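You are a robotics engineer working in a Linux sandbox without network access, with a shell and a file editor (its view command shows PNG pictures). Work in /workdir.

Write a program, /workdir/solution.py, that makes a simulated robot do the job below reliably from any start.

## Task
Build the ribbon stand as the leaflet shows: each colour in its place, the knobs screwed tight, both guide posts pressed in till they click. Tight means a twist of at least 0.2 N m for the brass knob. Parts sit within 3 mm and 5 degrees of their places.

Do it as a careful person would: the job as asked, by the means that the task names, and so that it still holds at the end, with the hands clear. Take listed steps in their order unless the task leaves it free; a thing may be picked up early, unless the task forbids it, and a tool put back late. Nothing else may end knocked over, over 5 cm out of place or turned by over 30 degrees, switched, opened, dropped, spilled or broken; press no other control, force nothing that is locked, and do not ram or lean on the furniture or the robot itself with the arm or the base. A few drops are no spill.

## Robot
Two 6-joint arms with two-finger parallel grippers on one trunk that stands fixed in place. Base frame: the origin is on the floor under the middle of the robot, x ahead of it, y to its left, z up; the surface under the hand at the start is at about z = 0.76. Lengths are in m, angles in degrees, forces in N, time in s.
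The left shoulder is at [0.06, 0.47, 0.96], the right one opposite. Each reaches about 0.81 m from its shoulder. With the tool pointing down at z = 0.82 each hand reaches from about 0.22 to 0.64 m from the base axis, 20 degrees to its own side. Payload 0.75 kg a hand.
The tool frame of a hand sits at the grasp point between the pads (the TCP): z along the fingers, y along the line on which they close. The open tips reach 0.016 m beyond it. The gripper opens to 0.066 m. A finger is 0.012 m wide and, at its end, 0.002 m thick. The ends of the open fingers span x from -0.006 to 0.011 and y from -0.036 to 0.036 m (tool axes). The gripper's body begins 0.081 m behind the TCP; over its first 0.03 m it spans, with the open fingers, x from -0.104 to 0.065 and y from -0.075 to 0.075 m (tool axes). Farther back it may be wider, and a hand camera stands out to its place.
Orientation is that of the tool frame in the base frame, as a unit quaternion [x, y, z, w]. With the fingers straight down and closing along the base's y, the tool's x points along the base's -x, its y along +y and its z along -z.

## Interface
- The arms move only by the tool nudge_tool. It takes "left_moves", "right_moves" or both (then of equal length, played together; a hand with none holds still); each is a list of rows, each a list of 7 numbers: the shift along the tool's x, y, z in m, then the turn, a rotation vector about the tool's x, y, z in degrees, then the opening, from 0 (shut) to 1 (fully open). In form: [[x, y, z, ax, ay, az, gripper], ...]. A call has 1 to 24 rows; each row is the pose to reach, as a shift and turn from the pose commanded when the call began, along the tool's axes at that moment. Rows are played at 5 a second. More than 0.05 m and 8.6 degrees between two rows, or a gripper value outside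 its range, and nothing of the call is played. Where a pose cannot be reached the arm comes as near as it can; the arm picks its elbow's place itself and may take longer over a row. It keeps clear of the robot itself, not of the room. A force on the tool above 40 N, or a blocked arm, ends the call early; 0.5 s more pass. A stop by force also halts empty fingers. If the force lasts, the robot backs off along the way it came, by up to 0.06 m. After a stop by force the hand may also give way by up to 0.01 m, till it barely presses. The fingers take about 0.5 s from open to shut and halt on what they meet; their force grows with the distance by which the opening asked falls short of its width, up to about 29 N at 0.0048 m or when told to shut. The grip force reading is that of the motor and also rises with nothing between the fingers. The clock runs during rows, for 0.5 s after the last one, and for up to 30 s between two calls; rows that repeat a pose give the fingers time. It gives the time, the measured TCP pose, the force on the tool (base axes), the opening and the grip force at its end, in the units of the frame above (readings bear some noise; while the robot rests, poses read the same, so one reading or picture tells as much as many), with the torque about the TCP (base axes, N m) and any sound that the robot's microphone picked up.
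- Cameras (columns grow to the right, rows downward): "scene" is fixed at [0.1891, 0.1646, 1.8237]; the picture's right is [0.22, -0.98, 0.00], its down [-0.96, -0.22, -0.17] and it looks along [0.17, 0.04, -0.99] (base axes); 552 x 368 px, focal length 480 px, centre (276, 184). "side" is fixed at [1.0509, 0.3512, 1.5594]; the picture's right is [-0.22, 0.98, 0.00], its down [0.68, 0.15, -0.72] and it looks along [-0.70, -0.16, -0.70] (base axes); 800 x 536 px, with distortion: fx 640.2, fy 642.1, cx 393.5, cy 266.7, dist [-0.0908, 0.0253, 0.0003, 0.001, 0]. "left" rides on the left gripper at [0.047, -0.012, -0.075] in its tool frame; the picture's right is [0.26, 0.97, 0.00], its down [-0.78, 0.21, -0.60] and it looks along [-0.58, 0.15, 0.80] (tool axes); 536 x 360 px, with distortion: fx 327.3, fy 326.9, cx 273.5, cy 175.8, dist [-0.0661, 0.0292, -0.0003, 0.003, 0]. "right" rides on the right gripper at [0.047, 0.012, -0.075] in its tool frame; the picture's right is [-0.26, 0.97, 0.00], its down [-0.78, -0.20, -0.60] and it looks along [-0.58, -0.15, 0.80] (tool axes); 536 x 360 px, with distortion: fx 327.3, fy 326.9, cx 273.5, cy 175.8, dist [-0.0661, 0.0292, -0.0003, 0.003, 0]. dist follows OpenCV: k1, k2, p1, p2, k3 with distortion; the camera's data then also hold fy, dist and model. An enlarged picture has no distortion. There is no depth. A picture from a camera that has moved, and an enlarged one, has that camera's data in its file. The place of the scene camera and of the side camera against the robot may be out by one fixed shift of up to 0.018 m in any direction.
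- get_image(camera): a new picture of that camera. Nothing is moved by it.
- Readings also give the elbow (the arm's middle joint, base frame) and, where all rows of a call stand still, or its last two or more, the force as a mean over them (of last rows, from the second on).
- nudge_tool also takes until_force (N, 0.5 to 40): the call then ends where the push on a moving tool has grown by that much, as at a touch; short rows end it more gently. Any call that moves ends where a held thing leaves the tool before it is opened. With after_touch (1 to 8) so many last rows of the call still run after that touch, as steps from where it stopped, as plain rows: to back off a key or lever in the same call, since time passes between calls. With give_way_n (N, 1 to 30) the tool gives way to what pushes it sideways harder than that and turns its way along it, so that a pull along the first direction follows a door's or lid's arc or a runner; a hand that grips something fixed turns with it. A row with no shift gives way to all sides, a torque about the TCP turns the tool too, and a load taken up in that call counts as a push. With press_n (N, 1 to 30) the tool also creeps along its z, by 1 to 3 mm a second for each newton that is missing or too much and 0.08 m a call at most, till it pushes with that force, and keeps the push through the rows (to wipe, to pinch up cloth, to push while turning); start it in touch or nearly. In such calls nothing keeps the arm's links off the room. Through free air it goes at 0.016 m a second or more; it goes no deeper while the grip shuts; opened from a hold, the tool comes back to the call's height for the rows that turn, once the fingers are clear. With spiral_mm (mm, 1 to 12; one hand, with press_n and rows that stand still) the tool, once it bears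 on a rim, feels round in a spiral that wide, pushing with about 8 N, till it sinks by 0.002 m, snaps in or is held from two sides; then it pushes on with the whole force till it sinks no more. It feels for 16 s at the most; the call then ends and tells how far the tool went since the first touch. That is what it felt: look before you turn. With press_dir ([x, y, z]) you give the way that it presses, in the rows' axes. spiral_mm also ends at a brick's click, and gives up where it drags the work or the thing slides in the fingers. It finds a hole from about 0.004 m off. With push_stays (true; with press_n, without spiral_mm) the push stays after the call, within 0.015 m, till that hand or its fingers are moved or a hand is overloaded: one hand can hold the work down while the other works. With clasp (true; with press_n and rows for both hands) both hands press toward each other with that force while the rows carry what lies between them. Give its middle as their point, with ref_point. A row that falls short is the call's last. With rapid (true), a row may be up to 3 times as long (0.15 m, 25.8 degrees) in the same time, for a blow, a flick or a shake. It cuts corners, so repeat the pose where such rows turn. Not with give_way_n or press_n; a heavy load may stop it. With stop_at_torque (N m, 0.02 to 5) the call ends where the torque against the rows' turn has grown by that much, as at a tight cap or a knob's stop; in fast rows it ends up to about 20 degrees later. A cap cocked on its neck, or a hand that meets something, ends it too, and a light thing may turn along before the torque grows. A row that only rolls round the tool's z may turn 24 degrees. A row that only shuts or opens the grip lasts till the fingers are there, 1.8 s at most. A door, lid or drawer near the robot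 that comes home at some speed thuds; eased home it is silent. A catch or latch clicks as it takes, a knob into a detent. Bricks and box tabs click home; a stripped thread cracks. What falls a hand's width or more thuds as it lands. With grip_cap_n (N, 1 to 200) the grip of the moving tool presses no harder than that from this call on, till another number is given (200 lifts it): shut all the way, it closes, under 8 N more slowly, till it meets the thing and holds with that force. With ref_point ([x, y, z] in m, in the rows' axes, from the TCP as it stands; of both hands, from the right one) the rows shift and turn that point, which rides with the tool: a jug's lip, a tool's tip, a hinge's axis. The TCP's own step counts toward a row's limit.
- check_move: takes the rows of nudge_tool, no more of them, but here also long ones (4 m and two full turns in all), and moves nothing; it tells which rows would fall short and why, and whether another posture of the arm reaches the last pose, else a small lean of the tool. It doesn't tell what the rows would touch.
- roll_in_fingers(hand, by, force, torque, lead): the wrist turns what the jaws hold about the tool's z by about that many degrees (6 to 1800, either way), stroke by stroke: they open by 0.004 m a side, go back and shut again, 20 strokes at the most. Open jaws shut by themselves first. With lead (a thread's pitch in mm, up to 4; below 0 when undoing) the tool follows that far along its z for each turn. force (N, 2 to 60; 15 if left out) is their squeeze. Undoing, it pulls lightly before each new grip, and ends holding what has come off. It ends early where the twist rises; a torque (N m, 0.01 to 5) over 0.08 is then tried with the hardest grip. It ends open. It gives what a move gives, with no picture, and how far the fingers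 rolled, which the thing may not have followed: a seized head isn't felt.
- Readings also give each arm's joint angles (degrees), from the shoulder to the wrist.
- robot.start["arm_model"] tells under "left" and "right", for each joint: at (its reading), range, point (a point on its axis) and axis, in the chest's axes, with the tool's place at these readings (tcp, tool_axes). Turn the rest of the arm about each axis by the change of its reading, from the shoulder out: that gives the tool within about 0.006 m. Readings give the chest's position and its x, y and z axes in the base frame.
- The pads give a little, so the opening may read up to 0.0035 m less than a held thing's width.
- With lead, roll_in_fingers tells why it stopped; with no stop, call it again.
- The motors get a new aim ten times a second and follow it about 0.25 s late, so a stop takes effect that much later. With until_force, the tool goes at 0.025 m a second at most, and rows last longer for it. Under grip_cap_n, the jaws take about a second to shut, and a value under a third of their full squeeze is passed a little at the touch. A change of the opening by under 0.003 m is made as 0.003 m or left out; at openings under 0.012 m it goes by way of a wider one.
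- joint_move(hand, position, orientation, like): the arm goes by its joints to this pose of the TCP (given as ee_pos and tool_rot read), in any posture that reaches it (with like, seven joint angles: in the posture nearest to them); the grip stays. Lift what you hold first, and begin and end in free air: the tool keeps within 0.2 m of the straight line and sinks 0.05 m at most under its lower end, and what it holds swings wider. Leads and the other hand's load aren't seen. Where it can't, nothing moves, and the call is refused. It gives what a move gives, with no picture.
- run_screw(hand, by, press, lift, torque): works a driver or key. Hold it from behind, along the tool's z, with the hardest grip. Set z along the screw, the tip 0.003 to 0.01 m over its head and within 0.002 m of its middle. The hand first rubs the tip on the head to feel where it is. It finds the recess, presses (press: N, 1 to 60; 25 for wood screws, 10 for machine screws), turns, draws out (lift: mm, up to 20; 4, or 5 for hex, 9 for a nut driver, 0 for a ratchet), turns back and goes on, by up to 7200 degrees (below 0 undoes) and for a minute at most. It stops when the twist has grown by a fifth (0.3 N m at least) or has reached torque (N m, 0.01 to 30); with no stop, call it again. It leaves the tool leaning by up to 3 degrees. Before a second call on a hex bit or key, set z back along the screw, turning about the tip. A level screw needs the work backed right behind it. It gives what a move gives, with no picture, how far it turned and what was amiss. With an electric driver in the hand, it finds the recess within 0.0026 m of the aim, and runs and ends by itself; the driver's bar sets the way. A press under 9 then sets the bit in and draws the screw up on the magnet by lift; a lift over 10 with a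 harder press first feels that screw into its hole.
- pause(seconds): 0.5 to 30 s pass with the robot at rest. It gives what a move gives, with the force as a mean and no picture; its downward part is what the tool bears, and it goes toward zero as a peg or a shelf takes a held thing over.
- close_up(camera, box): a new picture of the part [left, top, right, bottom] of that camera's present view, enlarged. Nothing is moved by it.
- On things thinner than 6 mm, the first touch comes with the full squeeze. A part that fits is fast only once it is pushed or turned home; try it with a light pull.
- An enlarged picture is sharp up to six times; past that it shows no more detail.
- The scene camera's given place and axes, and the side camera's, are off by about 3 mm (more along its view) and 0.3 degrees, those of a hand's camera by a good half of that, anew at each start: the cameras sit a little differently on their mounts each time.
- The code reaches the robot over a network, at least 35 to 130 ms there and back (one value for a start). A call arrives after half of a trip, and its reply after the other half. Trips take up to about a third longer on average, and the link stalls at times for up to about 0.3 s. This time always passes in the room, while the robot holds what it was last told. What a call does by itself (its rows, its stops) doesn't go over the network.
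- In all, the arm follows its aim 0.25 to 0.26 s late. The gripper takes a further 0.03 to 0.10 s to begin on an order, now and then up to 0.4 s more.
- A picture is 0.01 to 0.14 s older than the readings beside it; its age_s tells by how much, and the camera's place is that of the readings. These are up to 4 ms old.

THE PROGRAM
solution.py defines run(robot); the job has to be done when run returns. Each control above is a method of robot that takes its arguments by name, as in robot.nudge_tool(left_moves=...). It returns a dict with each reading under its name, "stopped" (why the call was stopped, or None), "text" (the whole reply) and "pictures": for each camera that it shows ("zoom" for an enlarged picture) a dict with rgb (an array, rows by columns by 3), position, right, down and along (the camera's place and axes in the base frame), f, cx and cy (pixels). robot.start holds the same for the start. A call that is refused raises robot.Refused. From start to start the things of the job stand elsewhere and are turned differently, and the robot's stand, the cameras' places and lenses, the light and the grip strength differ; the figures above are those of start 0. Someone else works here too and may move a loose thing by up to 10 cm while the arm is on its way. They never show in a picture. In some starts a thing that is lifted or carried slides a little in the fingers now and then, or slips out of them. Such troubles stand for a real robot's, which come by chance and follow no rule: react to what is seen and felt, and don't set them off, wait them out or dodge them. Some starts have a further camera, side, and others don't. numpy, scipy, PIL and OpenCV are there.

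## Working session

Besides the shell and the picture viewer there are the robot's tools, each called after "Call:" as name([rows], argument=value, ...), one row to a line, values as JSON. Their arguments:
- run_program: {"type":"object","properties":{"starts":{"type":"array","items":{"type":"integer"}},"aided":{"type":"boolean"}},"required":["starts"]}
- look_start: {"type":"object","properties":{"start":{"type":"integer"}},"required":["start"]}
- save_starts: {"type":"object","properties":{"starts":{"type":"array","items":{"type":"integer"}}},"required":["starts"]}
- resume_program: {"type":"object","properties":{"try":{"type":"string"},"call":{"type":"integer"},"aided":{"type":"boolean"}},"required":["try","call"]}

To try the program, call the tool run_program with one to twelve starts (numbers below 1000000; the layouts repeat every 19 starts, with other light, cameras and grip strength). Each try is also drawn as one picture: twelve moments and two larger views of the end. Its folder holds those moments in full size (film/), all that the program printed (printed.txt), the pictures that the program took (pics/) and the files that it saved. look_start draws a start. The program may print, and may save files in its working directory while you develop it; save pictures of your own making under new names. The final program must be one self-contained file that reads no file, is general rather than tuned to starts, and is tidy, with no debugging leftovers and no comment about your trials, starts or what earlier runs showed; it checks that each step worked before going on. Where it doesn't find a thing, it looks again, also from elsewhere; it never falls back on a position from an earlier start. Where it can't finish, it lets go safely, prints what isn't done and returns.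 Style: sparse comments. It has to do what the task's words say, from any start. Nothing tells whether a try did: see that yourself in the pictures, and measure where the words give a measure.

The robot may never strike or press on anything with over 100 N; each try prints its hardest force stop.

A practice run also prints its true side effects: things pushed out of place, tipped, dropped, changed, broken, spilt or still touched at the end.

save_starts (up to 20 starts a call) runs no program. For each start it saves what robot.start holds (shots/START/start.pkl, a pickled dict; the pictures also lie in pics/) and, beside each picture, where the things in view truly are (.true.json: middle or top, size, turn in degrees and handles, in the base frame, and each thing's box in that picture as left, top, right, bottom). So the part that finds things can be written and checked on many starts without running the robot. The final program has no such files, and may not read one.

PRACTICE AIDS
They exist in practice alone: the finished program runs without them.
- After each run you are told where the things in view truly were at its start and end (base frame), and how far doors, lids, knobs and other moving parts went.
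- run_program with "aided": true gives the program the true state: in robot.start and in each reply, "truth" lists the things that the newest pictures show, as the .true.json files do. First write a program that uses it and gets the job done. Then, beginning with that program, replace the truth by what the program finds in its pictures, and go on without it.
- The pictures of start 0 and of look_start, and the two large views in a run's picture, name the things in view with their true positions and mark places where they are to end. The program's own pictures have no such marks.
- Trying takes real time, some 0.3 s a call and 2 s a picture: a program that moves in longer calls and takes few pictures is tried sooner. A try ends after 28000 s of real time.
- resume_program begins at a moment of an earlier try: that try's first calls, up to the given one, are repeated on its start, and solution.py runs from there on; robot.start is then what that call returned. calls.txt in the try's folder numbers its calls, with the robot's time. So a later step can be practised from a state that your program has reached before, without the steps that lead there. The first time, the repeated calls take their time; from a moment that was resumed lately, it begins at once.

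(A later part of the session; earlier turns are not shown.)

```bash
cd /workdir && wc -l src/*.py && cat work/mk.sh work/final.sh && cat src/f_job.py
```

```text
   543 src/a_core.py
   131 src/b_calib.py
   217 src/c_model.py
   227 src/d_find.py
   169 src/e_plan.py
   864 src/f_job.py
  2151 total
cd /workdir; cat src/*.py work/devlog.py $1 > solution.py; python -m pyflakes solution.py 2>/dev/null | grep -v "imported but unused" | head
cd /workdir; cat src/*.py | grep -v '#dev$' > solution.py; python work/lint.py solution.py


# ---------------------------------------------------------------- the job

# Poses (x, y, z, yaw, lean, way of the lean) from which each hand's camera sees the table for the calibration.
VIEWS = {
    "right": [(0.30, -0.25, 0.96, 40, 0, 0), (0.44, -0.22, 0.94, 120, 0, 0), (0.38, -0.10, 0.93, 80, 0, 0),
              (0.47, -0.06, 0.94, 170, 18, 45), (0.32, -0.02, 0.95, 0, 0, 0), (0.42, 0.04, 0.94, -80, 18, 55),
              (0.45, -0.08, 0.95, -110, 0, 0), (0.36, -0.16, 0.97, 60, 20, 0), (0.30, -0.05, 0.94, -30, 15, 120)],
    "left": [(0.36, 0.70, 0.95, -90, 0, 0), (0.44, 0.62, 0.94, -130, 15, 20), (0.30, 0.55, 0.97, 10, 0, 0),
             (0.40, 0.42, 0.94, 95, 0, 0), (0.46, 0.40, 0.95, -80, 20, -90), (0.34, 0.30, 0.99, 20, 0, 0),
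             (0.47, 0.30, 0.94, 130, 0, 0), (0.40, 0.20, 0.94, -100, 0, 0), (0.30, 0.16, 0.95, -20, 10, -50),
             (0.42, 0.06, 0.94, 70, 0, 0), (0.44, -0.02, 0.95, -140, 22, -50), (0.33, 0.02, 0.93, -50, 0, 0),
             (0.36, 0.50, 0.95, 60, 20, 120)]}
STUD_TOP, SPINDLE_TOP, BASE_TOP = 0.0973, 0.0806, 0.022
TIPS, PADS = np.array([0.003, 0, 0.016]), np.array([0, 0, 0.009])
# How far off the base may be, in mm and degrees.
STILL, NUDGED, SEEN_ANEW = [1.2, 1.2, 0.8, 0.3, 0.3, 0.5], [4, 4, 0.8, 0.3, 0.3, 1.5], [4, 4, 3, 0.7, 0.7, 1.5]


def seats(names, spots, height):
    return [Thing(name, KINDS[name][0], pose(None, np.r_[spot, height] / 1000)) for name, spot in zip(names, spots)]


# The leaflet's steps, as places in the base's frame.
STEPS = (seats(["spacer ring"] * 3, SPINDLES, 22)
         + seats(["red reel", "yellow reel", "green reel"], SPINDLES, 33)
         + seats(["white reel", "purple reel", "blue reel"], SPINDLES, 62)
         + seats(["top bar"], SPINDLES[1:], 80.6)
         + seats(["knob"] * 3, SPINDLES, 90.6)
         + seats(["guide post"] * 2, HOLES, 11))


class Job:
    def __init__(self, robot):
        self.robot = robot
        self.left, self.right = self.arms = Arm(robot, "left"), Arm(robot, "right")
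        self.overhead = Overhead(robot)
        self.world = World(TABLE)
        self.reference = self.finder = self.base_seen_from = None
        self.held, self.holds, self.parked = dict.fromkeys(self.arms), {}, set()
        self.as_found, self.last_seen, self.doubtful, self.failed, self.eyes = [], [], [], [], []

    # ------------------------------------------------------------ moving

    def lifted(self, arm, q):
        """The posture with the shoulder raised till the hand and its load pass over the stand."""
        points = hand_points(0.04)[::7]
        if self.held[arm]:
            points = np.vstack([points, apply(self.held[arm].T, self.held[arm].shape.points)])
        for _ in range(60):
            if apply(arm.forward(q), points)[:, 2].min() > self.world.table + 0.135:
                break
            q = q + [0, -0.75, 0, 0, 0.75, 0]
        return q

    def travel(self, arm, T, alone=True):
        goal = arm.solve(T)
        if goal is None:
            raise Trouble("a pose is out of reach")
        if alone:
            self.park(self.left if arm is self.right else self.right)
        self.parked.discard(arm)
        over = [self.lifted(arm, q) for q in np.linspace(arm.q, goal, int(np.abs(goal - arm.q).max() / 8) + 2)]
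        path = [*np.linspace(arm.q, over[0], 4)[1:], *over, *np.linspace(over[-1], goal, 4)[1:]]
        arm.follow([q for q, before in zip(path, [arm.q] + path) if np.abs(q - before).max() > 0.01] or [goal])

    def park(self, arm):
        if arm not in self.parked:
            self.travel(arm, pose(hand_rotation(arm.side * 90), [0.05, arm.side * 0.78, 1.12]), alone=False)
            self.parked.add(arm)

    # ------------------------------------------------------------ seeing

    def tour(self, spin=0, every=1):
        """Pictures of the table from both hands."""
        for arm in (self.right, self.left):
            for *place, yaw, lean, towards in VIEWS[arm.name][::every]:
                T = pose(hand_rotation(yaw + spin, lean, towards), place)
                if arm.solve(T) is not None:
                    self.travel(arm, T)
                    yield arm.look()

    def prepare(self):
        self.park(self.right)
        self.park(self.left)
        pictures = [self.overhead.survey()]
        for spin in (0, 40, -40):
            pictures += self.tour(spin)
            try:
                self.world.table = calibrate(self.arms, self.overhead, pictures)
            except Trouble as trouble:
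                print("Taking more pictures, as", trouble)
            else:
                self.reference, self.world.edge = pictures[0], near_edge(pictures[0], self.world.table)
                return self.survey(self.reference)
        raise Trouble("the cameras could not be calibrated")

    def missing(self, name):
        return (sum(seat.name == name for seat in STEPS if seat not in self.world.placed)
                - sum(thing.name == name for thing in self.world.loose))

    def survey(self, picture=None):
        """Finds the fixtures and the base with the overhead camera, and forgets the parts that may have moved."""
        self.park(self.right)
        self.park(self.left)
        world, finder = self.world, Finder(picture or self.overhead.survey(), self.reference, self.world)
        keep("survey", finder.picture)  #dev
        world.fixed[1:] = [finder.leaflet()]
        self.finder = finder = finder.without(world.fixed[1:])
        still = [thing for thing in world.loose if thing in self.as_found and finder.unchanged(thing)]
        self.last_seen += [thing for thing in world.loose if thing not in still]
        world.loose, world.boards, self.base_seen_from = still, [], None
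        for name in ("long board", "short board"):
            world.boards += [thing for _, thing in finder.find(name, world.boards, 1)[:1]]
        if not (world.base and self.refit(world.base, finder.picture, [3, 3, 1, 0.1, 0.1, 1.5], 0.5)):
            found = finder.find("base", world.boards, 1)
            if not found:
                raise Trouble("the base is not found")
            log("  found base", "%.2f" % found[0][0], 1000 * found[0][1].middle)  #dev
            before, world.base = world.base, found[0][1]
            if world.placed and world.base.T[:3, 0] @ before.T[:3, 0] < 0:
                world.base.T = world.base.T @ pose(turn(UP, 180))

    def candidates(self, finder, name, fallen, changes_only=False):
        """What may be loose parts of a kind in a picture; one that may have fallen is also sought on the stand."""
        world = self.world
        known = [part for part in world.built if not fallen or KINDS[part.name][1] == KINDS[name][1]] + world.loose
        found = finder.without(known, changes_only).find(
            name, world.boards + world.built + world.loose, self.missing(name), fallen)
        log("  found", name, [("%.2f" % merit, np.round(1000 * thing.middle).tolist(), "%.2f" % thing.axis[2]) for merit, thing in found[:5]])  #dev
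        return [(merit, thing) for merit, thing in found if merit > 0.12][:self.missing(name) + 2]

    def views(self, thing):
        """Up to two pictures of a thing's place from near by, from different sides, and new ones if it can."""
        point, options, pictures = thing.middle, [], []
        heights = np.array([0.09, 0.13, 0.17]) + 0.06 * (thing.shape is BAR)
        for arm, yaw, height, lean in itertools.product(self.arms, range(0, 360, 30), heights, (0, 25, 40)):
            R = hand_rotation(yaw, lean, bearing(point - arm.shoulder))
            T = pose(R, point - R @ [-0.65 * height, 0, height])
            q = arm.solve(T) if arm.stretch(T) < 0.98 else None
            eye = (T @ arm.camera)[:3, 3]
            if q is not None and q[2] < 140 and angle(eye - point, UP) < 55 and self.world.room(T, Arm.FULL) > 0.012:
                if clearance(np.linspace(point, eye, 60)[6:], self.world.things()).min() > 0.003:
                    cost = 20 * height + lean / 12 + abs(q[5]) / 180 + (arm is self.right)
                    options.append((cost + sum(np.linalg.norm(eye - old) < 0.01 for old in self.eyes), arm, T, eye))
        for _, arm, T, eye in sorted(options, key=cheapest):
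            if len(pictures) < 2 and all(angle(eye - point, picture.eye - point) > 35 for picture in pictures):
                arm.opening = Arm.FULL
                self.travel(arm, T)
                pictures.append(arm.look())
                self.eyes.append(eye)
        return pictures

    def examine(self, guess, pictures, fallen=None):
        """The parts that pictures from near by agree on at about a place, the likeliest first."""
        guesses, found = [guess], []
        if not pictures:
            return []
        finder = Finder(pictures[0], self.reference, self.world, square(guess.middle, guess.shape.radius + 0.035))
        guesses += [thing for _, thing in self.candidates(finder, guess.name, fallen)] if fallen is not None else []
        others, spin = self.world.things(), 12 if guess.shape is KNOB else 3
        for thing in guesses:
            supports = []
            for shown, spread in ((pictures, [4, 4, 4, 5, 5, spin]), (pictures[-1:], [2, 2, 2, 3, 3, 3]),
                                  (pictures[:1], [0.7] * 6)):
                thing.T, support = fit(thing, shown, others, spread)
                supports.append(np.nan_to_num(support))
            if thing.shape is POST:
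                thing.T = right_way_round(thing, pictures, others)
            colour = 0.5 + finder.cover(thing) if thing.shape is BAR else min(1, 0.7 + 2 * finder.cover(thing))
            thing.shaky = min(supports[1:]) < 0.36
            found.append((np.sqrt(supports[1] * supports[2]) * colour, thing))
            note("examined %s %.2f %s %s" % (thing.name, found[-1][0], np.round(supports, 2), np.round(1000 * thing.middle)), pictures[0], thing, thing.T, finder.cover(thing), others)  #dev
        return [thing for merit, thing in sorted(found, key=lambda item: item[1].shaky - item[0])
                if merit > 0.43 and not finder.miscoloured(thing)
                and apply(thing.T, thing.shape.points)[:, 2].min() > self.world.table - 0.007]

    def locate(self, name, found, fallen):
        """Adds missing parts to the loose ones, taking a close look at all but the plainest candidates."""
        world = self.world
        for merit, thing in found:
            if self.missing(name) and world.is_loose(thing):
                options = [thing] if merit > 0.5 and not fallen else self.examine(thing, self.views(thing), fallen)
                for option in [option for option in options if world.is_loose(option)][:1]:
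                    (self.doubtful if option.shaky or len(self.failures(option)) > 1 else world.loose).append(option)

    def failures(self, thing):
        """The tool's poses in which taking a thing at this place has failed."""
        return [tool for place, tool in self.failed if np.linalg.norm(place - thing.middle) < 0.02]

    def penalty(self, thing, tool):
        return 3 * sum(gap(tool, tried)[1] < 20 for tried in self.failures(thing))

    def take_stock(self, needed):
        """Looks for the missing parts in the latest survey, and for the needed one all over the table."""
        finder, self.finder, self.doubtful = self.finder, None, []
        names = sorted(dict.fromkeys(seat.name for seat in STEPS), key=lambda name: name == needed)
        if finder and not self.as_found:
            for name in dict.fromkeys(seat.name for seat in STEPS):
                self.locate(name, self.candidates(finder, name, False), False)
            self.as_found = list(self.world.loose)
        elif finder:
            for name in names:
                self.locate(name, [(0, thing) for thing in self.last_seen[::-1] if thing.name == name], True)
                for changes_only in (True, False):
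                    if self.missing(name):
                        self.locate(name, self.candidates(finder, name, True, changes_only), True)
        self.last_seen = []
        if finder and not self.world.parts(needed):
            for picture in self.tour(60 * len(self.failed)):
                near = Finder(picture, self.reference, self.world, square(picture.eye, 0.25))
                found = self.candidates(near, needed, True)
                self.locate(needed, [(merit, thing) for merit, thing in found[:1] if merit > 0.28], True)
                if self.world.parts(needed):
                    break
        if not self.world.parts(needed):
            last_resort = [thing for thing in self.doubtful if thing.name == needed]
            if not last_resort:
                raise Trouble("no %s is found" % needed)
            self.world.loose.append(last_resort[0])

    def in_hand(self, arm):
        return [self.held[arm].at(arm.T @ self.held[arm].T)] if self.held[arm] else []

    def refit(self, thing, picture, spread, least):
        """Moves a thing to where a picture shows it; False if it isn't there, None if its place is hidden."""
        others = self.world.things(thing) + self.in_hand(self.left) + self.in_hand(self.right)
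        T, support = fit(thing, [picture], others, spread)
        note("fit " + thing.name, picture, thing, T, support, others)  #dev
        if support >= least:
            thing.T = T
        return None if np.isnan(support) else bool(support >= least)

    def see_base(self, picture, spreads=(STILL, NUDGED)):
        if all(self.refit(self.world.base, picture, spread, 0.4) is False for spread in spreads):
            raise Trouble("the base is not where it was")

    def holding(self, arm):
        return bool(self.held[arm]) and -0.009 < arm.width - WIDTHS[self.held[arm].shape] < 0.004

    def see_held(self, arm, picture, spread=(1.5, 0.3, 1.5, 0.7, 1.5, 1)):
        """Measures how a thing sits in the fingers, where it may have slid."""
        held, = self.in_hand(arm)
        if not self.holding(arm):
            raise Trouble("the %s is not in the fingers" % held.name)
        spin = [0, 0, 0, 0, 0, 10 * (held.shape is KNOB)]
        T, support = fit(held, [picture], [], np.add(spread, spin), arm.T[:3, :3])
        slid, better = fit(held, [picture], [], np.add([4, 1, 4, 2, 12, 2], spin), arm.T[:3, :3])
        if better > np.nan_to_num(support) + 0.06:
            log("    slid", support, better)  #dev
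            T, support = slid, better
        note("held " + held.name, picture, held, T, support, [], arm)  #dev
        if not support > 0.4:
            raise Trouble("the %s is not seen in the fingers" % held.name)
< truncated lines 266-569 >
...easures the base with the empty hand, from much the posture that a part goes on in."""
        seen = self.base_seen_from
        tool = self.view_pose(self.left, raised(put, max(SPINDLE_TOP - 0.03 - seat.T[2, 3], -0.02)
                                                if seat.shape is not POST else -0.04))
        if seen is None or gap(seen, tool)[1] > 12 or gap(seen, tool)[0] > 0.13:
            self.left.opening = Arm.FULL
            self.travel(self.left, tool)
            self.see_base(self.left.look(), [SEEN_ANEW])
            self.base_seen_from = self.left.T

    def fetch(self, seat):
        """Gets the part for a seat into the left hand; returns the tool's pose for seating it."""
        world, left, right = self.world, self.left, self.right
        for _ in range(6):
            self.take_stock(seat.name)
            thing = min(world.parts(seat.name), key=lambda thing: (
                len(self.failures(thing)) > 1,
                thing.middle[2] < world.table + BASE_TOP or clearance(thing.middle[None], [world.base], 0.04)[0] > 0.03,
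                np.linalg.norm(thing.middle - left.shoulder)))
            if thing.shape is BAR and abs(thing.T[2, 1]) > 0.9:
                self.topple(thing)
                self.survey()
                continue
            thing.T = facing(thing, unit(left.shoulder - thing.middle) + UP)
            cost, hold, take, put = self.direct(thing, seat) or (np.inf, None, None, None)
            log("  plan", hold and hold.pitch, round(cost, 1))  #dev
            if not hold or (cost > 4 and any(way[0] + 3 < cost for way in self.takes(right, thing, holds(seat.shape)))):
                if seat.shape is POST:
                    by_shaft = [hold for hold in holds(POST) if 90 <= abs(hold.pitch) <= 120 and hold.height <= 31]
                    ways = [way for way in self.takes(right, thing, by_shaft) if way[0] < 8]
                    if ways:
                        put = self.seat_pose(seat)
                        self.inspect_base(seat, put)
                        log("  handover", ways[0][1].pitch, round(ways[0][0], 1))  #dev
                        if self.pick(right, thing, *ways[0][1:]):
                            self.hand_over()
                            return put
                        continue
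                    taker, goals = right, [(LYING, [hold for hold in by_shaft if hold.cost == 0])]
                else:
                    slanted = [hold for hold in holds(seat.shape) if abs(hold.pitch) == 45]
                    taker, goals = left, [(UPRIGHT, holds(seat.shape)[:1]), (LYING, slanted)]
                if self.relay(thing, taker, goals):
                    continue
            if not hold:
                self.dislodge(thing)
                self.survey()
                continue
            self.inspect_base(seat, put)
            if self.pick(left, thing, hold, take):
                return put
        raise Trouble("the %s could not be taken" % seat.name)

    # ------------------------------------------------------------ building

    def enter(self, seat, put, mouth, depth, needed):
        """Lines the held part up and lowers it past a mouth's height; tries again where it lands on the rim.

        needed is the depth that shows it to be in, at the first try and at later ones.
        """
        arm, felt = self.left, None
        world = self.world  #dev
        clear = BASE_TOP + 0.018 if seat.shape is POST else STUD_TOP + 0.011
        for attempt, aside in enumerate([(0, 0), (0, 0), (-2.2, 0), (2.2, 0), (0, 1.8), (0, -1.8)]):
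            if attempt:
                arm.rise(clear - mouth)
            else:
                self.travel(arm, self.over_seat(seat, put, clear))
            picture = arm.look()
            self.see_held(arm, picture)
            if seat.shape is not BAR:  # The bar hides too much of the base.
                self.see_base(picture)
            if felt:  # A picture tells little of how low a post hangs, but a touch does.
                sight = self.held[arm].T[:3, 3] - arm.camera[:3, 3]
                self.held[arm].T[:3, 3] += sight * (felt - self.held[arm].T[2, 3]) / sight[2]
            foot = self.held[arm].T[:3, 3]
            if seat.shape is KNOB and np.hypot(*foot[:2]) > 0.0038:
                raise Trouble("the knob sits too far off the wrist's axis to be turned")
            shift = arm.T[:3, :2] @ aside * [0.001, 0.001, 0]
            above = arm.land(shifted(self.over_seat(seat, put, mouth), shift), foot, depth,
                             twist=0.2 if seat.shape is BAR else 2)
            log("  entered %.1f" % (1000 * above), 1000 * apply(inverse(world.base.T @ seat.T), self.in_hand(arm)[0].T[:3, 3]))  #dev
            if above < -needed[attempt > 0]:
                return
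            felt = seat.shape is POST and foot[2] + above
        raise Trouble("the %s does not go in" % seat.name)

    def over_seat(self, seat, put, height):
        return self.tool_over(self.left, self.world.base.T @ raised(seat.T, height - seat.T[2, 3]), put)

    def thread(self, seat, put):
        """Lowers the held ring, reel or bar over its spindle onto its seat."""
        arm, level = self.left, seat.T[2, 3]
        mouth = STUD_TOP if seat.shape is BAR else SPINDLE_TOP
        self.enter(seat, put, mouth, 0.006, (0.003, 0.003))
        foot = self.held[arm].T[:3, 3]
        for height in np.linspace(mouth - 0.006, level + 0.004, int((mouth - level) / 0.025) + 2)[1:]:
            miss = arm.carry(foot, apply(self.over_seat(seat, put, height), foot))
            log("    lowered", 1000 * miss)  #dev
            if miss[2] > 0.008:
                break
        if arm.sink(foot, apply(self.over_seat(seat, put, level), foot)[2]) > mouth - level - 0.008:
            raise Trouble("the %s does not go down" % seat.name)
        self.release(arm, max(STUD_TOP + 0.01 - level, 0.035))

    def regrip(self, seat):
        """Shuts the fingers on the knob that sits on its stud, their tips well above the bar."""
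        arm = self.left
        place = apply(self.world.base.T @ seat.T, UP * 0.017)
        for _ in range(3):
            log("    regrip", 1000 * (place - apply(arm.T, PADS)), "tilt %.1f" % angle(arm.T[:3, 2], -UP))  #dev
            if -0.003 < apply(arm.T, PADS)[2] - place[2] < 0.002 and angle(arm.T[:3, 2], -UP) < 3:
                break
            R = swing(arm.T[:3, 2], -UP) @ arm.T[:3, :3]
            arm.land(pose(R, place - R @ PADS), PADS, tolerance=0.002)
        arm.settle(shifted(arm.T, (place - apply(arm.T, PADS)) * [1, 1, 0]), PADS, 0.001)
        arm.grip(0)
        if abs(arm.width - WIDTHS[KNOB]) > 0.005:
            raise Trouble("the knob is not on its stud")

    def stroke(self):
        """Turns the knob as far as the wrist goes, leaning on it so that the base stays; returns the most twist met."""
        arm, most = self.left, 0
        arm.push(PADS, 8)
        while arm.rolled < 160:
            if arm.roll(min(165 - arm.rolled, 140), 6, stop_at_torque=0.12):
                arm.push(PADS, 12)
                for _ in range(min(10, int((170 - arm.rolled) / 3))):
                    arm.roll(3)
                    most = max(most, arm.twist)
                    log("    tighten j6 %.1f lag %.2f twist %.2f w %.1f" % (arm.rolled, (arm.reading - arm.command)[5], arm.twist, 1000 * arm.width), arm.force)  #dev
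                    if most > 0.42:
                        break
                break
        log("    stroke twist %.2f w %.1f" % (arm.twist, 1000 * arm.width), arm.force)  #dev
        return most

    def screw(self, seat, put):
        """Turns the knob on its stud down tight, stroke by stroke."""
        arm = self.left
        if not self.held[arm]:
            arm.opening = 0.04
            self.travel(arm, raised(put, 0.03))
            self.regrip(seat)
        self.held[arm] = None
        arm.relax()
        enough = 0.38
        for _ in range(16):
            twist = self.stroke()
            log("    tips above bar %.1f" % (1000 * apply(inverse(self.world.base.T @ seat.T), apply(arm.T, TIPS))[2]))  #dev
            if apply(inverse(self.world.base.T @ seat.T), apply(arm.T, TIPS))[2] < 0.002:
                twist = 0  # The fingertips may have rubbed on the bar.
            arm.grip(0.04)
            if twist > enough:
                arm.rise(0.03)
                arm.synchronise()
                self.travel(arm, raised(put, 0.035))
                return
            if twist:  # The fingers slipped round the knob, which may have dragged the base.
                enough = max(enough - 0.04, 0.3)
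                arm.rise(0.03)
            arm.roll(-165 - arm.rolled)
            if twist:
                self.see_base(arm.look(), [NUDGED, SEEN_ANEW])
            self.regrip(seat)
        raise Trouble("the knob does not come tight")

    def press(self, post, put):
        """Presses on the cap of the post that stands in its hole, with the shut fingertips."""
        arm = self.left
        top = apply(self.world.base.T @ post.T, UP * POST.high[2])
        if gap(arm.T, raised(put, 0.03))[0] > 0.015:
            self.travel(arm, raised(put, 0.03))
        arm.grip(0.003)
        if arm.land(shifted(arm.T, top - apply(arm.T, TIPS)), TIPS, 0.002, tolerance=0.001) > 0.008:
            raise Trouble("the guide post stands too high")
        if not arm.clicked:
            arm.push(TIPS, 32)
        arm.relax()
        arm.opening = opening_for(POST)
        arm.rise(0.02)

    def step(self, seat, again):
        """Brings one part into its seat, going on from what an earlier attempt has left there."""
        arm, part = self.left, None
        log("STEP", seat.name, again)  #dev
        snapshot(self, "step", seat, again)  #dev
        if again:
            put = self.seat_pose(seat)
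            self.inspect_base(seat, put)
            part = self.examine_seat(seat)
        if part is None:
            put = self.fetch(seat)
            snapshot(self, "fetched", seat, put)  #dev
        if seat.shape is KNOB:
            if part is None:
                self.enter(seat, put, STUD_TOP, 0.005, (0.0003, -0.0022))
            self.screw(seat, put)
            part = self.see_seat(seat)
        elif seat.shape is POST:
            if part is None:
                self.enter(seat, put, BASE_TOP, 0.0105, (0.0068, 0.006))
                self.release(arm, 0.03)
                part = self.see_seat(seat)
            if part and not arm.clicked:
                self.press(part, put)
                part = self.see_seat(seat)
            if part and not arm.clicked and part.T[2, 3] > seat.T[2, 3] + 0.0007:
                raise Trouble("the guide post has not clicked in")
        elif part is None:
            self.thread(seat, put)
            part = self.see_seat(seat)
        if part is None or abs(part.middle[2] - seat.middle[2]) > 0.0045 or angle(part.axis, UP) > 5:
            raise Trouble("the %s is not in its place" % seat.name)
        self.world.placed.append(seat)
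        self.failed, self.eyes, arm.sounds = [], [], ""

    def let_go(self):
        """Sets down what the hands hold and takes them clear."""
        for arm in self.arms:
            arm.wait()
            if not self.holding(arm):
                self.held[arm] = None
                if arm not in self.parked:
                    arm.grip(arm.width + 0.012)
                    arm.back_off(0.03)
        for arm in sorted(self.arms, key=self.holding):
            if arm not in self.parked:
                foot = (self.in_hand(arm)[0].T if self.held[arm] else arm.T @ pose(None, TIPS))[2, 3]
                arm.rise(max(self.world.table + STUD_TOP + 0.015 - foot, 0.01))
            if self.held[arm]:
                self.put_away(arm)
            self.park(arm)
            arm.synchronise()

    def draw_near(self):
        """Slides the base a little towards the left arm, where that would have to work stretched out."""
        arm, base, world = self.left, self.world.base, self.world
        tools = [raised(holds(seat.shape)[0].tool(base.T @ seat.T, 0), 0.015) for seat in STEPS[-5:]]
        outline = apply(base.T, BASE.lines[0][BASE.lines[0][:, 2] < 0.001] + UP * 0.004)

        def cost(shift):
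            way = outline + np.linspace(0, 1, 6)[1:, None, None] * shift
            if shift.any() and (clearance(way, world.things(base)) < np.minimum(
                    clearance(outline, world.things(base)) - 0.0005, 0.008)).any():
                return np.inf
            stretch = max(0.945, *(arm.stretch(shifted(tool, shift)) for tool in tools))
            return stretch + 0.012 * shift.any() + 0.1 * np.linalg.norm(shift)

        shift = min((length * heading(way) for length in (0, 0.015, 0.025) for way in range(0, 360, 15)), key=cost)
        if not shift.any():
            return
        log("  draw near", 1000 * shift, cost(shift), cost(0 * shift))  #dev
        spindle = apply(base.T, np.array([*SPINDLES[1], 62]) / 1000)
        tool = min((pose(hand_rotation(bearing(shift) + side), spindle) for side in (-90, 90)),
                   key=lambda tool: abs(wrap(bearing(-tool[:3, 0]) - bearing(spindle - arm.shoulder))))
        arm.opening = 0.04
        self.travel(arm, raised(tool, 0.06))
        arm.go(tool, 0.01)
        arm.grip(0.022)
        arm.go(shifted(tool, shift + 0.003 * unit(shift)), 0.003)
        arm.grip(0.04)
        arm.rise(0.06)
        base.T = shifted(base.T, shift)
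        self.survey()

    def insist(self, seat):
        """Does a step, starting over from a fresh look at the table where it goes wrong."""
        for attempt in range(10):
            if attempt < self.__dict__.get("first", 0): continue  #dev
            self.first = 0  #dev
            try:
                if attempt:
                    self.let_go()
                    self.survey()
                if not self.as_found:
                    self.take_stock(seat.name)
                    self.draw_near()
                return self.step(seat, attempt > 0)
            except (Trouble, self.robot.Refused, ValueError, cv2.error) as trouble:
                print("Trying again, as", trouble)
                log("TROUBLE", trouble)  #dev
                if not isinstance(trouble, Trouble): log(traceback.format_exc()); print("ODD ERROR")  #dev
        raise Trouble("the %s could not be fitted" % seat.name)

    def build(self):
        self.prepare()
        for seat in STEPS:
            self.insist(seat)


def run(robot):
    robot = Counted(robot)  #dev
    job = Job(robot)
    try:
        job.build()
        print("The ribbon stand is built.")
    except Exception as trouble:
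        log(traceback.format_exc())  #dev
        print("Stopped, as %s. Not done: %s." % (trouble, ", ".join(
            seat.name for seat in STEPS if seat not in job.world.placed)))
    try:
        job.let_go()
    except (Trouble, robot.Refused) as trouble:
        print("The hands are not clear, as", trouble)
    finish()  #dev
```

```bash
cd /workdir && sed -n 262,572p src/f_job.py
```

```text
        miss = part.middle - seat.middle
        log("  seat", 1000 * miss, round(angle(part.axis, UP), 1))  #dev
        return part if np.linalg.norm(miss[:2]) < 0.003 and miss[2] > -0.005 and part.axis[2] > 0.95 else None

    def examine_seat(self, seat):
        """The part that is at a seat, or None; the base is measured in the same picture, so that errors cancel."""
        base = self.world.base
        guess = seat.at(base.T @ seat.T)
        pictures = self.views(guess)
        for part in self.examine(guess, pictures)[:1]:
            T, support = fit(base, pictures[:1], self.world.things(base) + [part], SEEN_ANEW)
            note("base with part", pictures[0], base, T, support, self.world.things(base) + [part])  #dev
            return self.seated(seat, part, T if support > 0.4 else base.T) or self.seated(seat, part, base.T)

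    def see_seat(self, seat):
        """The part that the hand has just left at a seat, or None."""
        world, picture = self.world, self.left.look()
        world.placed.append(seat)
        try:
            self.see_base(picture, [NUDGED, SEEN_ANEW] if seat.shape is KNOB else [STILL, NUDGED])
        finally:
            world.placed.pop()
        self.base_seen_from = self.left.T
        part = seat.at(world.base.T @ seat.T)
        seen = self.refit(part, picture, [0.8, 0.8, 2.5, 2, 2, {KNOB: 15, BAR: 0.5}.get(seat.shape, 1)], 0.45)
        return self.seated(seat, part, world.base.T) if seen else None

    # ------------------------------------------------------------ picking up and setting down

    def view_pose(self, arm, tool):
        for back, aside, share in itertools.product((0.07, 0.05, 0.03), (0.02, 0), (0.85, 0.65, 0.4, 0.2, 0)):
            T = raised(backed(tool, back * (1 - share)), back * share) @ pose(None, [aside, 0, 0])
            if arm.stretch(T) < 0.99 and arm.solve(T) is not None:
                break
        return T

    def sight(self, arm, thing, tool):
        """Measures a thing and its neighbours from near by; False if it lies otherwise than planned for."""
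        world, planned = self.world, thing.at(thing.T)
        arm.opening = Arm.FULL
        self.travel(arm, self.view_pose(arm, tool))
        picture = arm.look()
        if not self.refit(thing, picture, [4, 4, 2.5, 5, 5, 12 if thing.shape is KNOB else 3], 0.42):
            world.loose.remove(thing)
            raise Trouble("the %s is not where it was seen" % thing.name)
        if thing.shape is POST and abs(thing.axis[2]) < 0.7:
            thing.T = right_way_round(thing, [picture], world.things(thing))
        for other in world.loose:
            if other is not thing and np.linalg.norm(other.middle - thing.middle) < 0.07 + other.shape.radius:
                self.refit(other, picture, [3, 3, 2, 3, 3, 3], 0.6)
        return np.linalg.norm(thing.middle - planned.middle) < 0.015 and angle(thing.axis, planned.axis) < 15

    def pick(self, arm, thing, hold, tool):
        def aim():
            T = levelled(thing)
            spins = np.arange(0, 360, 180 if thing.shape is BAR else 1)
            return min((hold.tool(T, spin) for spin in spins), key=lambda option: gap(option, tool)[1])

        self.failed.append((thing.middle, tool))
        if not self.sight(arm, thing, tool):
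            self.failed.pop()
            return False
        near, opening = arm.line(backed(aim(), 0.028)), opening_for(thing.shape)
        if not near or arm.solve(aim(), near[-1]) is None or self.world.room(aim(), opening, thing) < -0.003:
            log("  no way in")  #dev
            return False
        arm.follow(near)
        if not self.refit(thing, arm.look(), [1.5, 1.5, 1.5, 2, 2, 5 if thing.shape is KNOB else 2], 0.4):
            raise Trouble("the %s is not where it was seen" % thing.name)
        tool, tips = aim(), np.array([0, 0, 0.012])
        arm.opening = opening
        arm.go(backed(tool, 0.02))
        arm.settle(backed(tool, (apply(tool, tips) - apply(arm.T, tips))[2] / tool[2, 2]), tips, 0.0015)
        if arm.land(tool, tips, tolerance=0.0009) > 0.005:
            raise Trouble("the fingers do not get down round the %s" % thing.name)
        arm.grip(0)
        log("  gripped", arm.width, arm.reply[arm.name + "_grip_force"], 1000 * apply(inverse(tool), arm.T[:3, 3]))  #dev
        self.world.loose.remove(thing)
        self.held[arm], self.holds[arm] = thing.at(inverse(arm.T) @ thing.T), hold
        self.held[arm].T[1, 3] -= self.held[arm].middle[1]
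        arm.go(raised(arm.T, 0.02), 0.007)
        self.see_held(arm, arm.look(), (2, 1, 2, 1, 1.5, 2))
        self.failed.pop()
        return True

    def tool_over(self, arm, T, like):
        """The tool's pose that puts the held thing at T, turned about its axis much as in another pose."""
        back = inverse(self.held[arm].T)
        spins = np.arange(0, 360, 180 if self.held[arm].shape is BAR else 1)
        return min((T @ pose(turn(UP, spin)) @ back for spin in spins), key=lambda option: gap(option, like)[1])

    def release(self, arm, rise):
        thing, = self.in_hand(arm)
        arm.grip(opening_for(thing.shape))
        self.held[arm] = None
        arm.rise(rise)
        return thing

    def set_down(self, arm, T, tool):
        self.travel(arm, raised(self.tool_over(arm, T, tool), 0.02))
        self.see_held(arm, arm.look())
        arm.land(self.tool_over(arm, T, tool), self.held[arm].middle, 0.001, tolerance=0.003, twist=5)
        thing = self.release(arm, 0.02)
        thing.T = facing(thing, T[:3, 2])
        self.world.loose.append(thing)
        self.refit(thing, arm.look(), [2, 2, 2, 3, 3, 5], 0.5)

    def put_away(self, arm):
        """Sets the held thing down at a free spot."""
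        thing, world = self.held[arm], self.world
        turns = [turn(UP, yaw) @ turn([0, 1, 0], tilt) for tilt in (0, 90, 45) for yaw in range(0, 360, 45)]
        spots = sorted(world.free_spots(thing), key=lambda spot: np.linalg.norm(spot[0] - arm.T[:3, 3]) + max(
            np.linalg.norm((spot[0] - arm.shoulder)[:2]), 0.5) - 10 * spot[1])[:12]
        for R, (spot, _) in itertools.product(turns, spots):
            there = thing.at(resting(thing.shape, R, spot))
            for cost, tool in world.options(arm, there, self.holds[arm])[:1]:
                if cost < 6:
                    self.travel(arm, raised(self.tool_over(arm, there.T, tool), 0.01))
                    arm.sink(thing.middle, there.middle[2])
                    return world.loose.append(self.release(arm, 0.03))
        raise Trouble("no place to set the %s down" % thing.name)

    def topple(self, bar):
        """Tips over the bar that stands on its edge, with the open fingers astride it."""
        world, ways, opening = self.world, [], opening_for(BAR)
        flat = bar.at(resting(BAR, turn(UP, bearing(bar.T[:3, 0])), bar.middle + UP * 0.005))
        for arm, hold, push in itertools.product(self.arms, holds(BAR), np.outer([-0.03, 0.03], flat.T[:3, 1])):
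            fallen = apply(shifted(flat.T, 0.6 * push - UP * 0.012), BAR.lines[0])
            for cost, tool in world.options(arm, flat, hold, but=[bar]):
                room = min(clearance(fallen, world.obstacles(bar)).min(), world.room(shifted(tool, push), opening, bar))
                ways.append((hold.cost + cost - 300 * room, arm, tool, push))
        if not ways:
            return self.dislodge(bar)
        _, arm, tool, push = min(ways, key=cheapest)
        log("  topple", arm.name, 1000 * push)  #dev
        arm.opening = opening
        self.travel(arm, raised(tool, 0.02))
        arm.land(tool, TIPS, tolerance=0.002)
        arm.shift_along(push)
        arm.rise(0.03)
        bar.T = shifted(flat.T, 0.7 * push - UP * 0.017)

    def dislodge(self, thing):
        """Drags a thing that no hold fits into the open, pinched by its end faces or under the shut fingertips."""
        world, shift, start = self.world, self.world.way_out(thing), thing.middle
        top = np.r_[start[:2], apply(thing.T, thing.shape.points)[:, 2].max()]
        grips = [(3, 0.003, hand_rotation(yaw, lean), top, TIPS) for yaw in range(0, 360, 30) for lean in (0, 20, -20)]
        if thing.shape is not BAR and abs(thing.axis[2]) < 0.35:
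            grips += [(0, min(thing.shape.high[2] + 0.012, Arm.FULL), hand_rotation(bearing(thing.axis) + side, lean),
                       start + UP * 0.002, PADS) for side in (-90, 90) for lean in (0, 20, -20, 35, -35)]
        ways = []
        for arm, (price, opening, R, place, point) in itertools.product(self.arms, grips):
            tool = pose(R, place - R @ point)
            price += self.penalty(thing, tool)
            ways.append((price + world.rating(arm, [tool, shifted(tool, shift), raised(tool, 0.02)], opening, thing),
                         arm, opening, tool))
        cost, arm, opening, tool = min(ways, key=cheapest)
        self.failed.append((start, tool))
        log("  dislodge", arm.name, round(cost, 1), opening, 1000 * shift, tool[:3, 2])  #dev
        if cost == np.inf:
            raise Trouble("there is no way to take the %s" % thing.name)
        if self.sight(arm, thing, tool):
            tool, pinch = shifted(tool, thing.middle - start), opening > 0.01
            arm.opening = opening
            arm.go(raised(tool, 0.025))
            arm.land(tool, TIPS, 0 if pinch else 0.012, tolerance=0.001)
            if pinch:
                arm.grip(0)
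            arm.go(shifted(arm.T, shift + UP * (0.002 if pinch else -0.006)), 0.005, learn=False)
            arm.grip(opening)
            arm.rise(0.04)
            thing.T = shifted(thing.T, shift)

    # ------------------------------------------------------------ planning

    def takes(self, arm, thing, wanted):
        """The ways for an arm to take a thing, as cost, hold and tool's pose; those that failed count as worse."""
        found = []
        for hold in wanted:
            options = [(hold.cost + cost + self.penalty(thing, tool), hold, tool)
                       for cost, tool in self.world.options(arm, thing, hold)]
            found += sorted(options, key=cheapest)[:1]
        return sorted(found, key=cheapest)

    def seat_options(self, seat, hold):
        world = self.world
        part = seat.at(world.base.T @ seat.T)
        rise = STUD_TOP + 0.007 - seat.T[2, 3] if seat.shape is not POST else 0.025
        options = world.options(self.left, part, hold, rise)
        along, seen = world.base.T[:3, 0], self.base_seen_from
        return sorted(((cost + 2 * (tool[:3, 1] @ along) ** 2 + (0 if seen is None else gap(tool, seen)[1] / 300), tool)
                       for cost, tool in options), key=cheapest)

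    def seat_pose(self, seat):
        """A pose of the tool at a seat, for when no hold is chosen yet."""
        for hold in sorted(holds(seat.shape), key=lambda hold: hold.cost):
            for _, tool in self.seat_options(seat, hold)[:1]:
                return tool
        raise Trouble("the place of the %s is out of reach" % seat.name)

    def direct(self, thing, seat):
        """The best way for the left hand to take a thing straight to its seat: cost, hold, both poses; or None."""
        best = (20,)
        for hold in sorted(holds(thing.shape), key=lambda hold: hold.cost):
            if hold.cost < best[0] and (hold.pitch == 0 or thing.shape not in (KNOB, POST)):
                for cost, _, take in self.takes(self.left, thing, [hold]):
                    if cost < best[0]:
                        for extra, put in self.seat_options(seat, hold)[:1]:
                            best = min(best, (cost + extra, cost, hold, take, put), key=cheapest)
        return best[1:]

    def relay(self, thing, taker, goals):
        """Moves a thing to where a hand takes it well. A goal is a tilt for it and the holds wanted then."""
        world, best = self.world, (np.inf,)
        giver = self.left if taker is self.right else self.right
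        takes = sorted(((cost, arm, hold, tool) for arm in self.arms
                        for cost, hold, tool in self.takes(arm, thing, holds(thing.shape))), key=cheapest)
        spots = sorted(world.free_spots(thing), key=lambda spot: max(
            np.linalg.norm((spot[0] - taker.shoulder)[:2]), 0.53) + 0.5 * max(
            np.linalg.norm((spot[0] - giver.shoulder)[:2]), 0.55) - spot[1])
        for R, wanted in goals:
            turns = [turn(UP, yaw) @ R for yaw in range(0, 360, 45 if R is LYING or thing.shape is BAR else 360)]
            for cost, arm, hold, tool in takes[:8]:
                for (rank, (spot, _)), turned in itertools.product(enumerate(spots[:8]), turns):
                    if cost + 0.1 * rank < best[0] - 0.3:
                        there = thing.at(resting(thing.shape, turned, spot))
                        for extra, put in world.options(arm, there, hold, but=[thing])[:1]:
                            again = min([next_hold.cost + option[0] for next_hold in wanted for option
                                         in world.options(taker, there, next_hold, but=[thing])], default=np.inf)
                            if cost + 0.1 * rank + extra + again < best[0]:
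                                best = (cost + 0.1 * rank + extra + again, arm, hold, tool, there.T, put)
            if len(best) > 1:
                _, arm, hold, tool, T, put = best
                log("  relay", arm.name, hold.pitch, round(best[0], 1), T[:3, 3] * 1000, T[:3, 2])  #dev
                if self.pick(arm, thing, hold, tool):
                    self.set_down(arm, T, put)
                return True
        return False

    def meeting(self, hold):
        """Where the hands meet with a post that the right one has in this hold: the post's pose and both tools'."""
        best, cap = (np.inf,), holds(POST)[0]
        points = hand_points(0.03)
        body = points[points[:, 2] < -0.04]
        for y, tilt, towards, spin in itertools.product((0, -0.06), (38, 52), (75, 100, 125), range(0, 360, 15)):
            T = pose(turn(heading(towards + 90), tilt), [0.34, y, 0.9])
            right = hold.tool(T, spin)
            q = self.right.solve(right) if angle(right[:3, 2], -UP) < 72 else None
            if q is None or q[4] < 15 or self.right.solve(backed(right, 0.05), q) is None:
                continue
            tree = cKDTree(apply(right, points))
            for left in (cap.tool(T, spin) for spin in range(0, 360, 30)):
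                p = self.left.solve(left)
                if p is not None:
                    room = tree.query(apply(left, np.vstack([body, body + [0.025, 0, -0.04]])))[0].min()
                    cost = (0.03 / room) ** 4 + sum(
                        (joints[5] / 165) ** 8 + (joints[3] / 60) ** 2 + (45 / joints[2]) ** 4 for joints in (p, q))
                    best = min(best, (cost, T, right, left), key=cheapest)
        if len(best) == 1:
            raise Trouble("the hands cannot meet")
        return best[1:]

    def hand_over(self):
        """Passes the post that the right hand has by its shaft to the left one, cap first."""
        left, right = self.arms
        T, offer, take = self.meeting(self.holds[right])
        self.travel(right, self.tool_over(right, T, offer))
        self.see_held(right, right.look())
        post, = self.in_hand(right)
        left.opening = 0.04
        self.travel(left, take @ pose(None, [0.025, 0, -0.04]), alone=False)
        cap, tips = holds(POST)[0], np.array([0, 0, 0.012])
        for distance, spread in ((0.021, [3, 3, 3, 1.5, 1.5, 1.5]), (0.012, [1.5, 1.5, 1.5, 1, 1, 1])):
            picture = left.look()
            right.read(left.reply)
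            picture.other_hands = [(right.T, right.width)]
            T, support = fit(post, [picture], [], spread)
            note("offered post", picture, post, T, support, [])  #dev
            if not support > 0.4 or not self.holding(right):
                raise Trouble("the guide post is not seen in the right hand")
            post.T = T
            take = min((cap.tool(T, spin) for spin in range(360)), key=lambda option: gap(option, take)[1])
            left.opening = 0.032
            left.go(backed(take, distance), 0.01)
        left.land(take, tips, tolerance=0.0008)
        left.grip(0)
        log("  gripped", left.width, 1000 * apply(inverse(take), left.T[:3, 3]))  #dev
        if left.width < 0.0125:
            raise Trouble("the left hand missed the guide post's cap")
        self.held[left], self.holds[left] = post.at(inverse(left.T) @ post.T), cap
        right.grip(0.034)
        self.held[right] = None
        right.back_off(0.07)
        self.park(right)
        self.see_held(left, left.look(), (2, 1, 2, 2, 4, 1))

    def inspect_base(self, seat, put):
        """Measures the base with the empty hand, from much the posture that a part goes on in."""
        seen = self.base_seen_from
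        tool = self.view_pose(self.left, raised(put, max(SPINDLE_TOP - 0.03 - seat.T[2, 3], -0.02)
                                                if seat.shape is not POST else -0.04))
        if seen is None or gap(seen, tool)[1] > 12 or gap(seen, tool)[0] > 0.13:
            self.left.opening = Arm.FULL
            self.travel(self.left, tool)
            self.see_base(self.left.look(), [SEEN_ANEW])
            self.base_seen_from = self.left.T

    def fetch(self, seat):
        """Gets the part for a seat into the left hand; returns the tool's pose for seating it."""
        world, left, right = self.world, self.left, self.right
        for _ in range(6):
```

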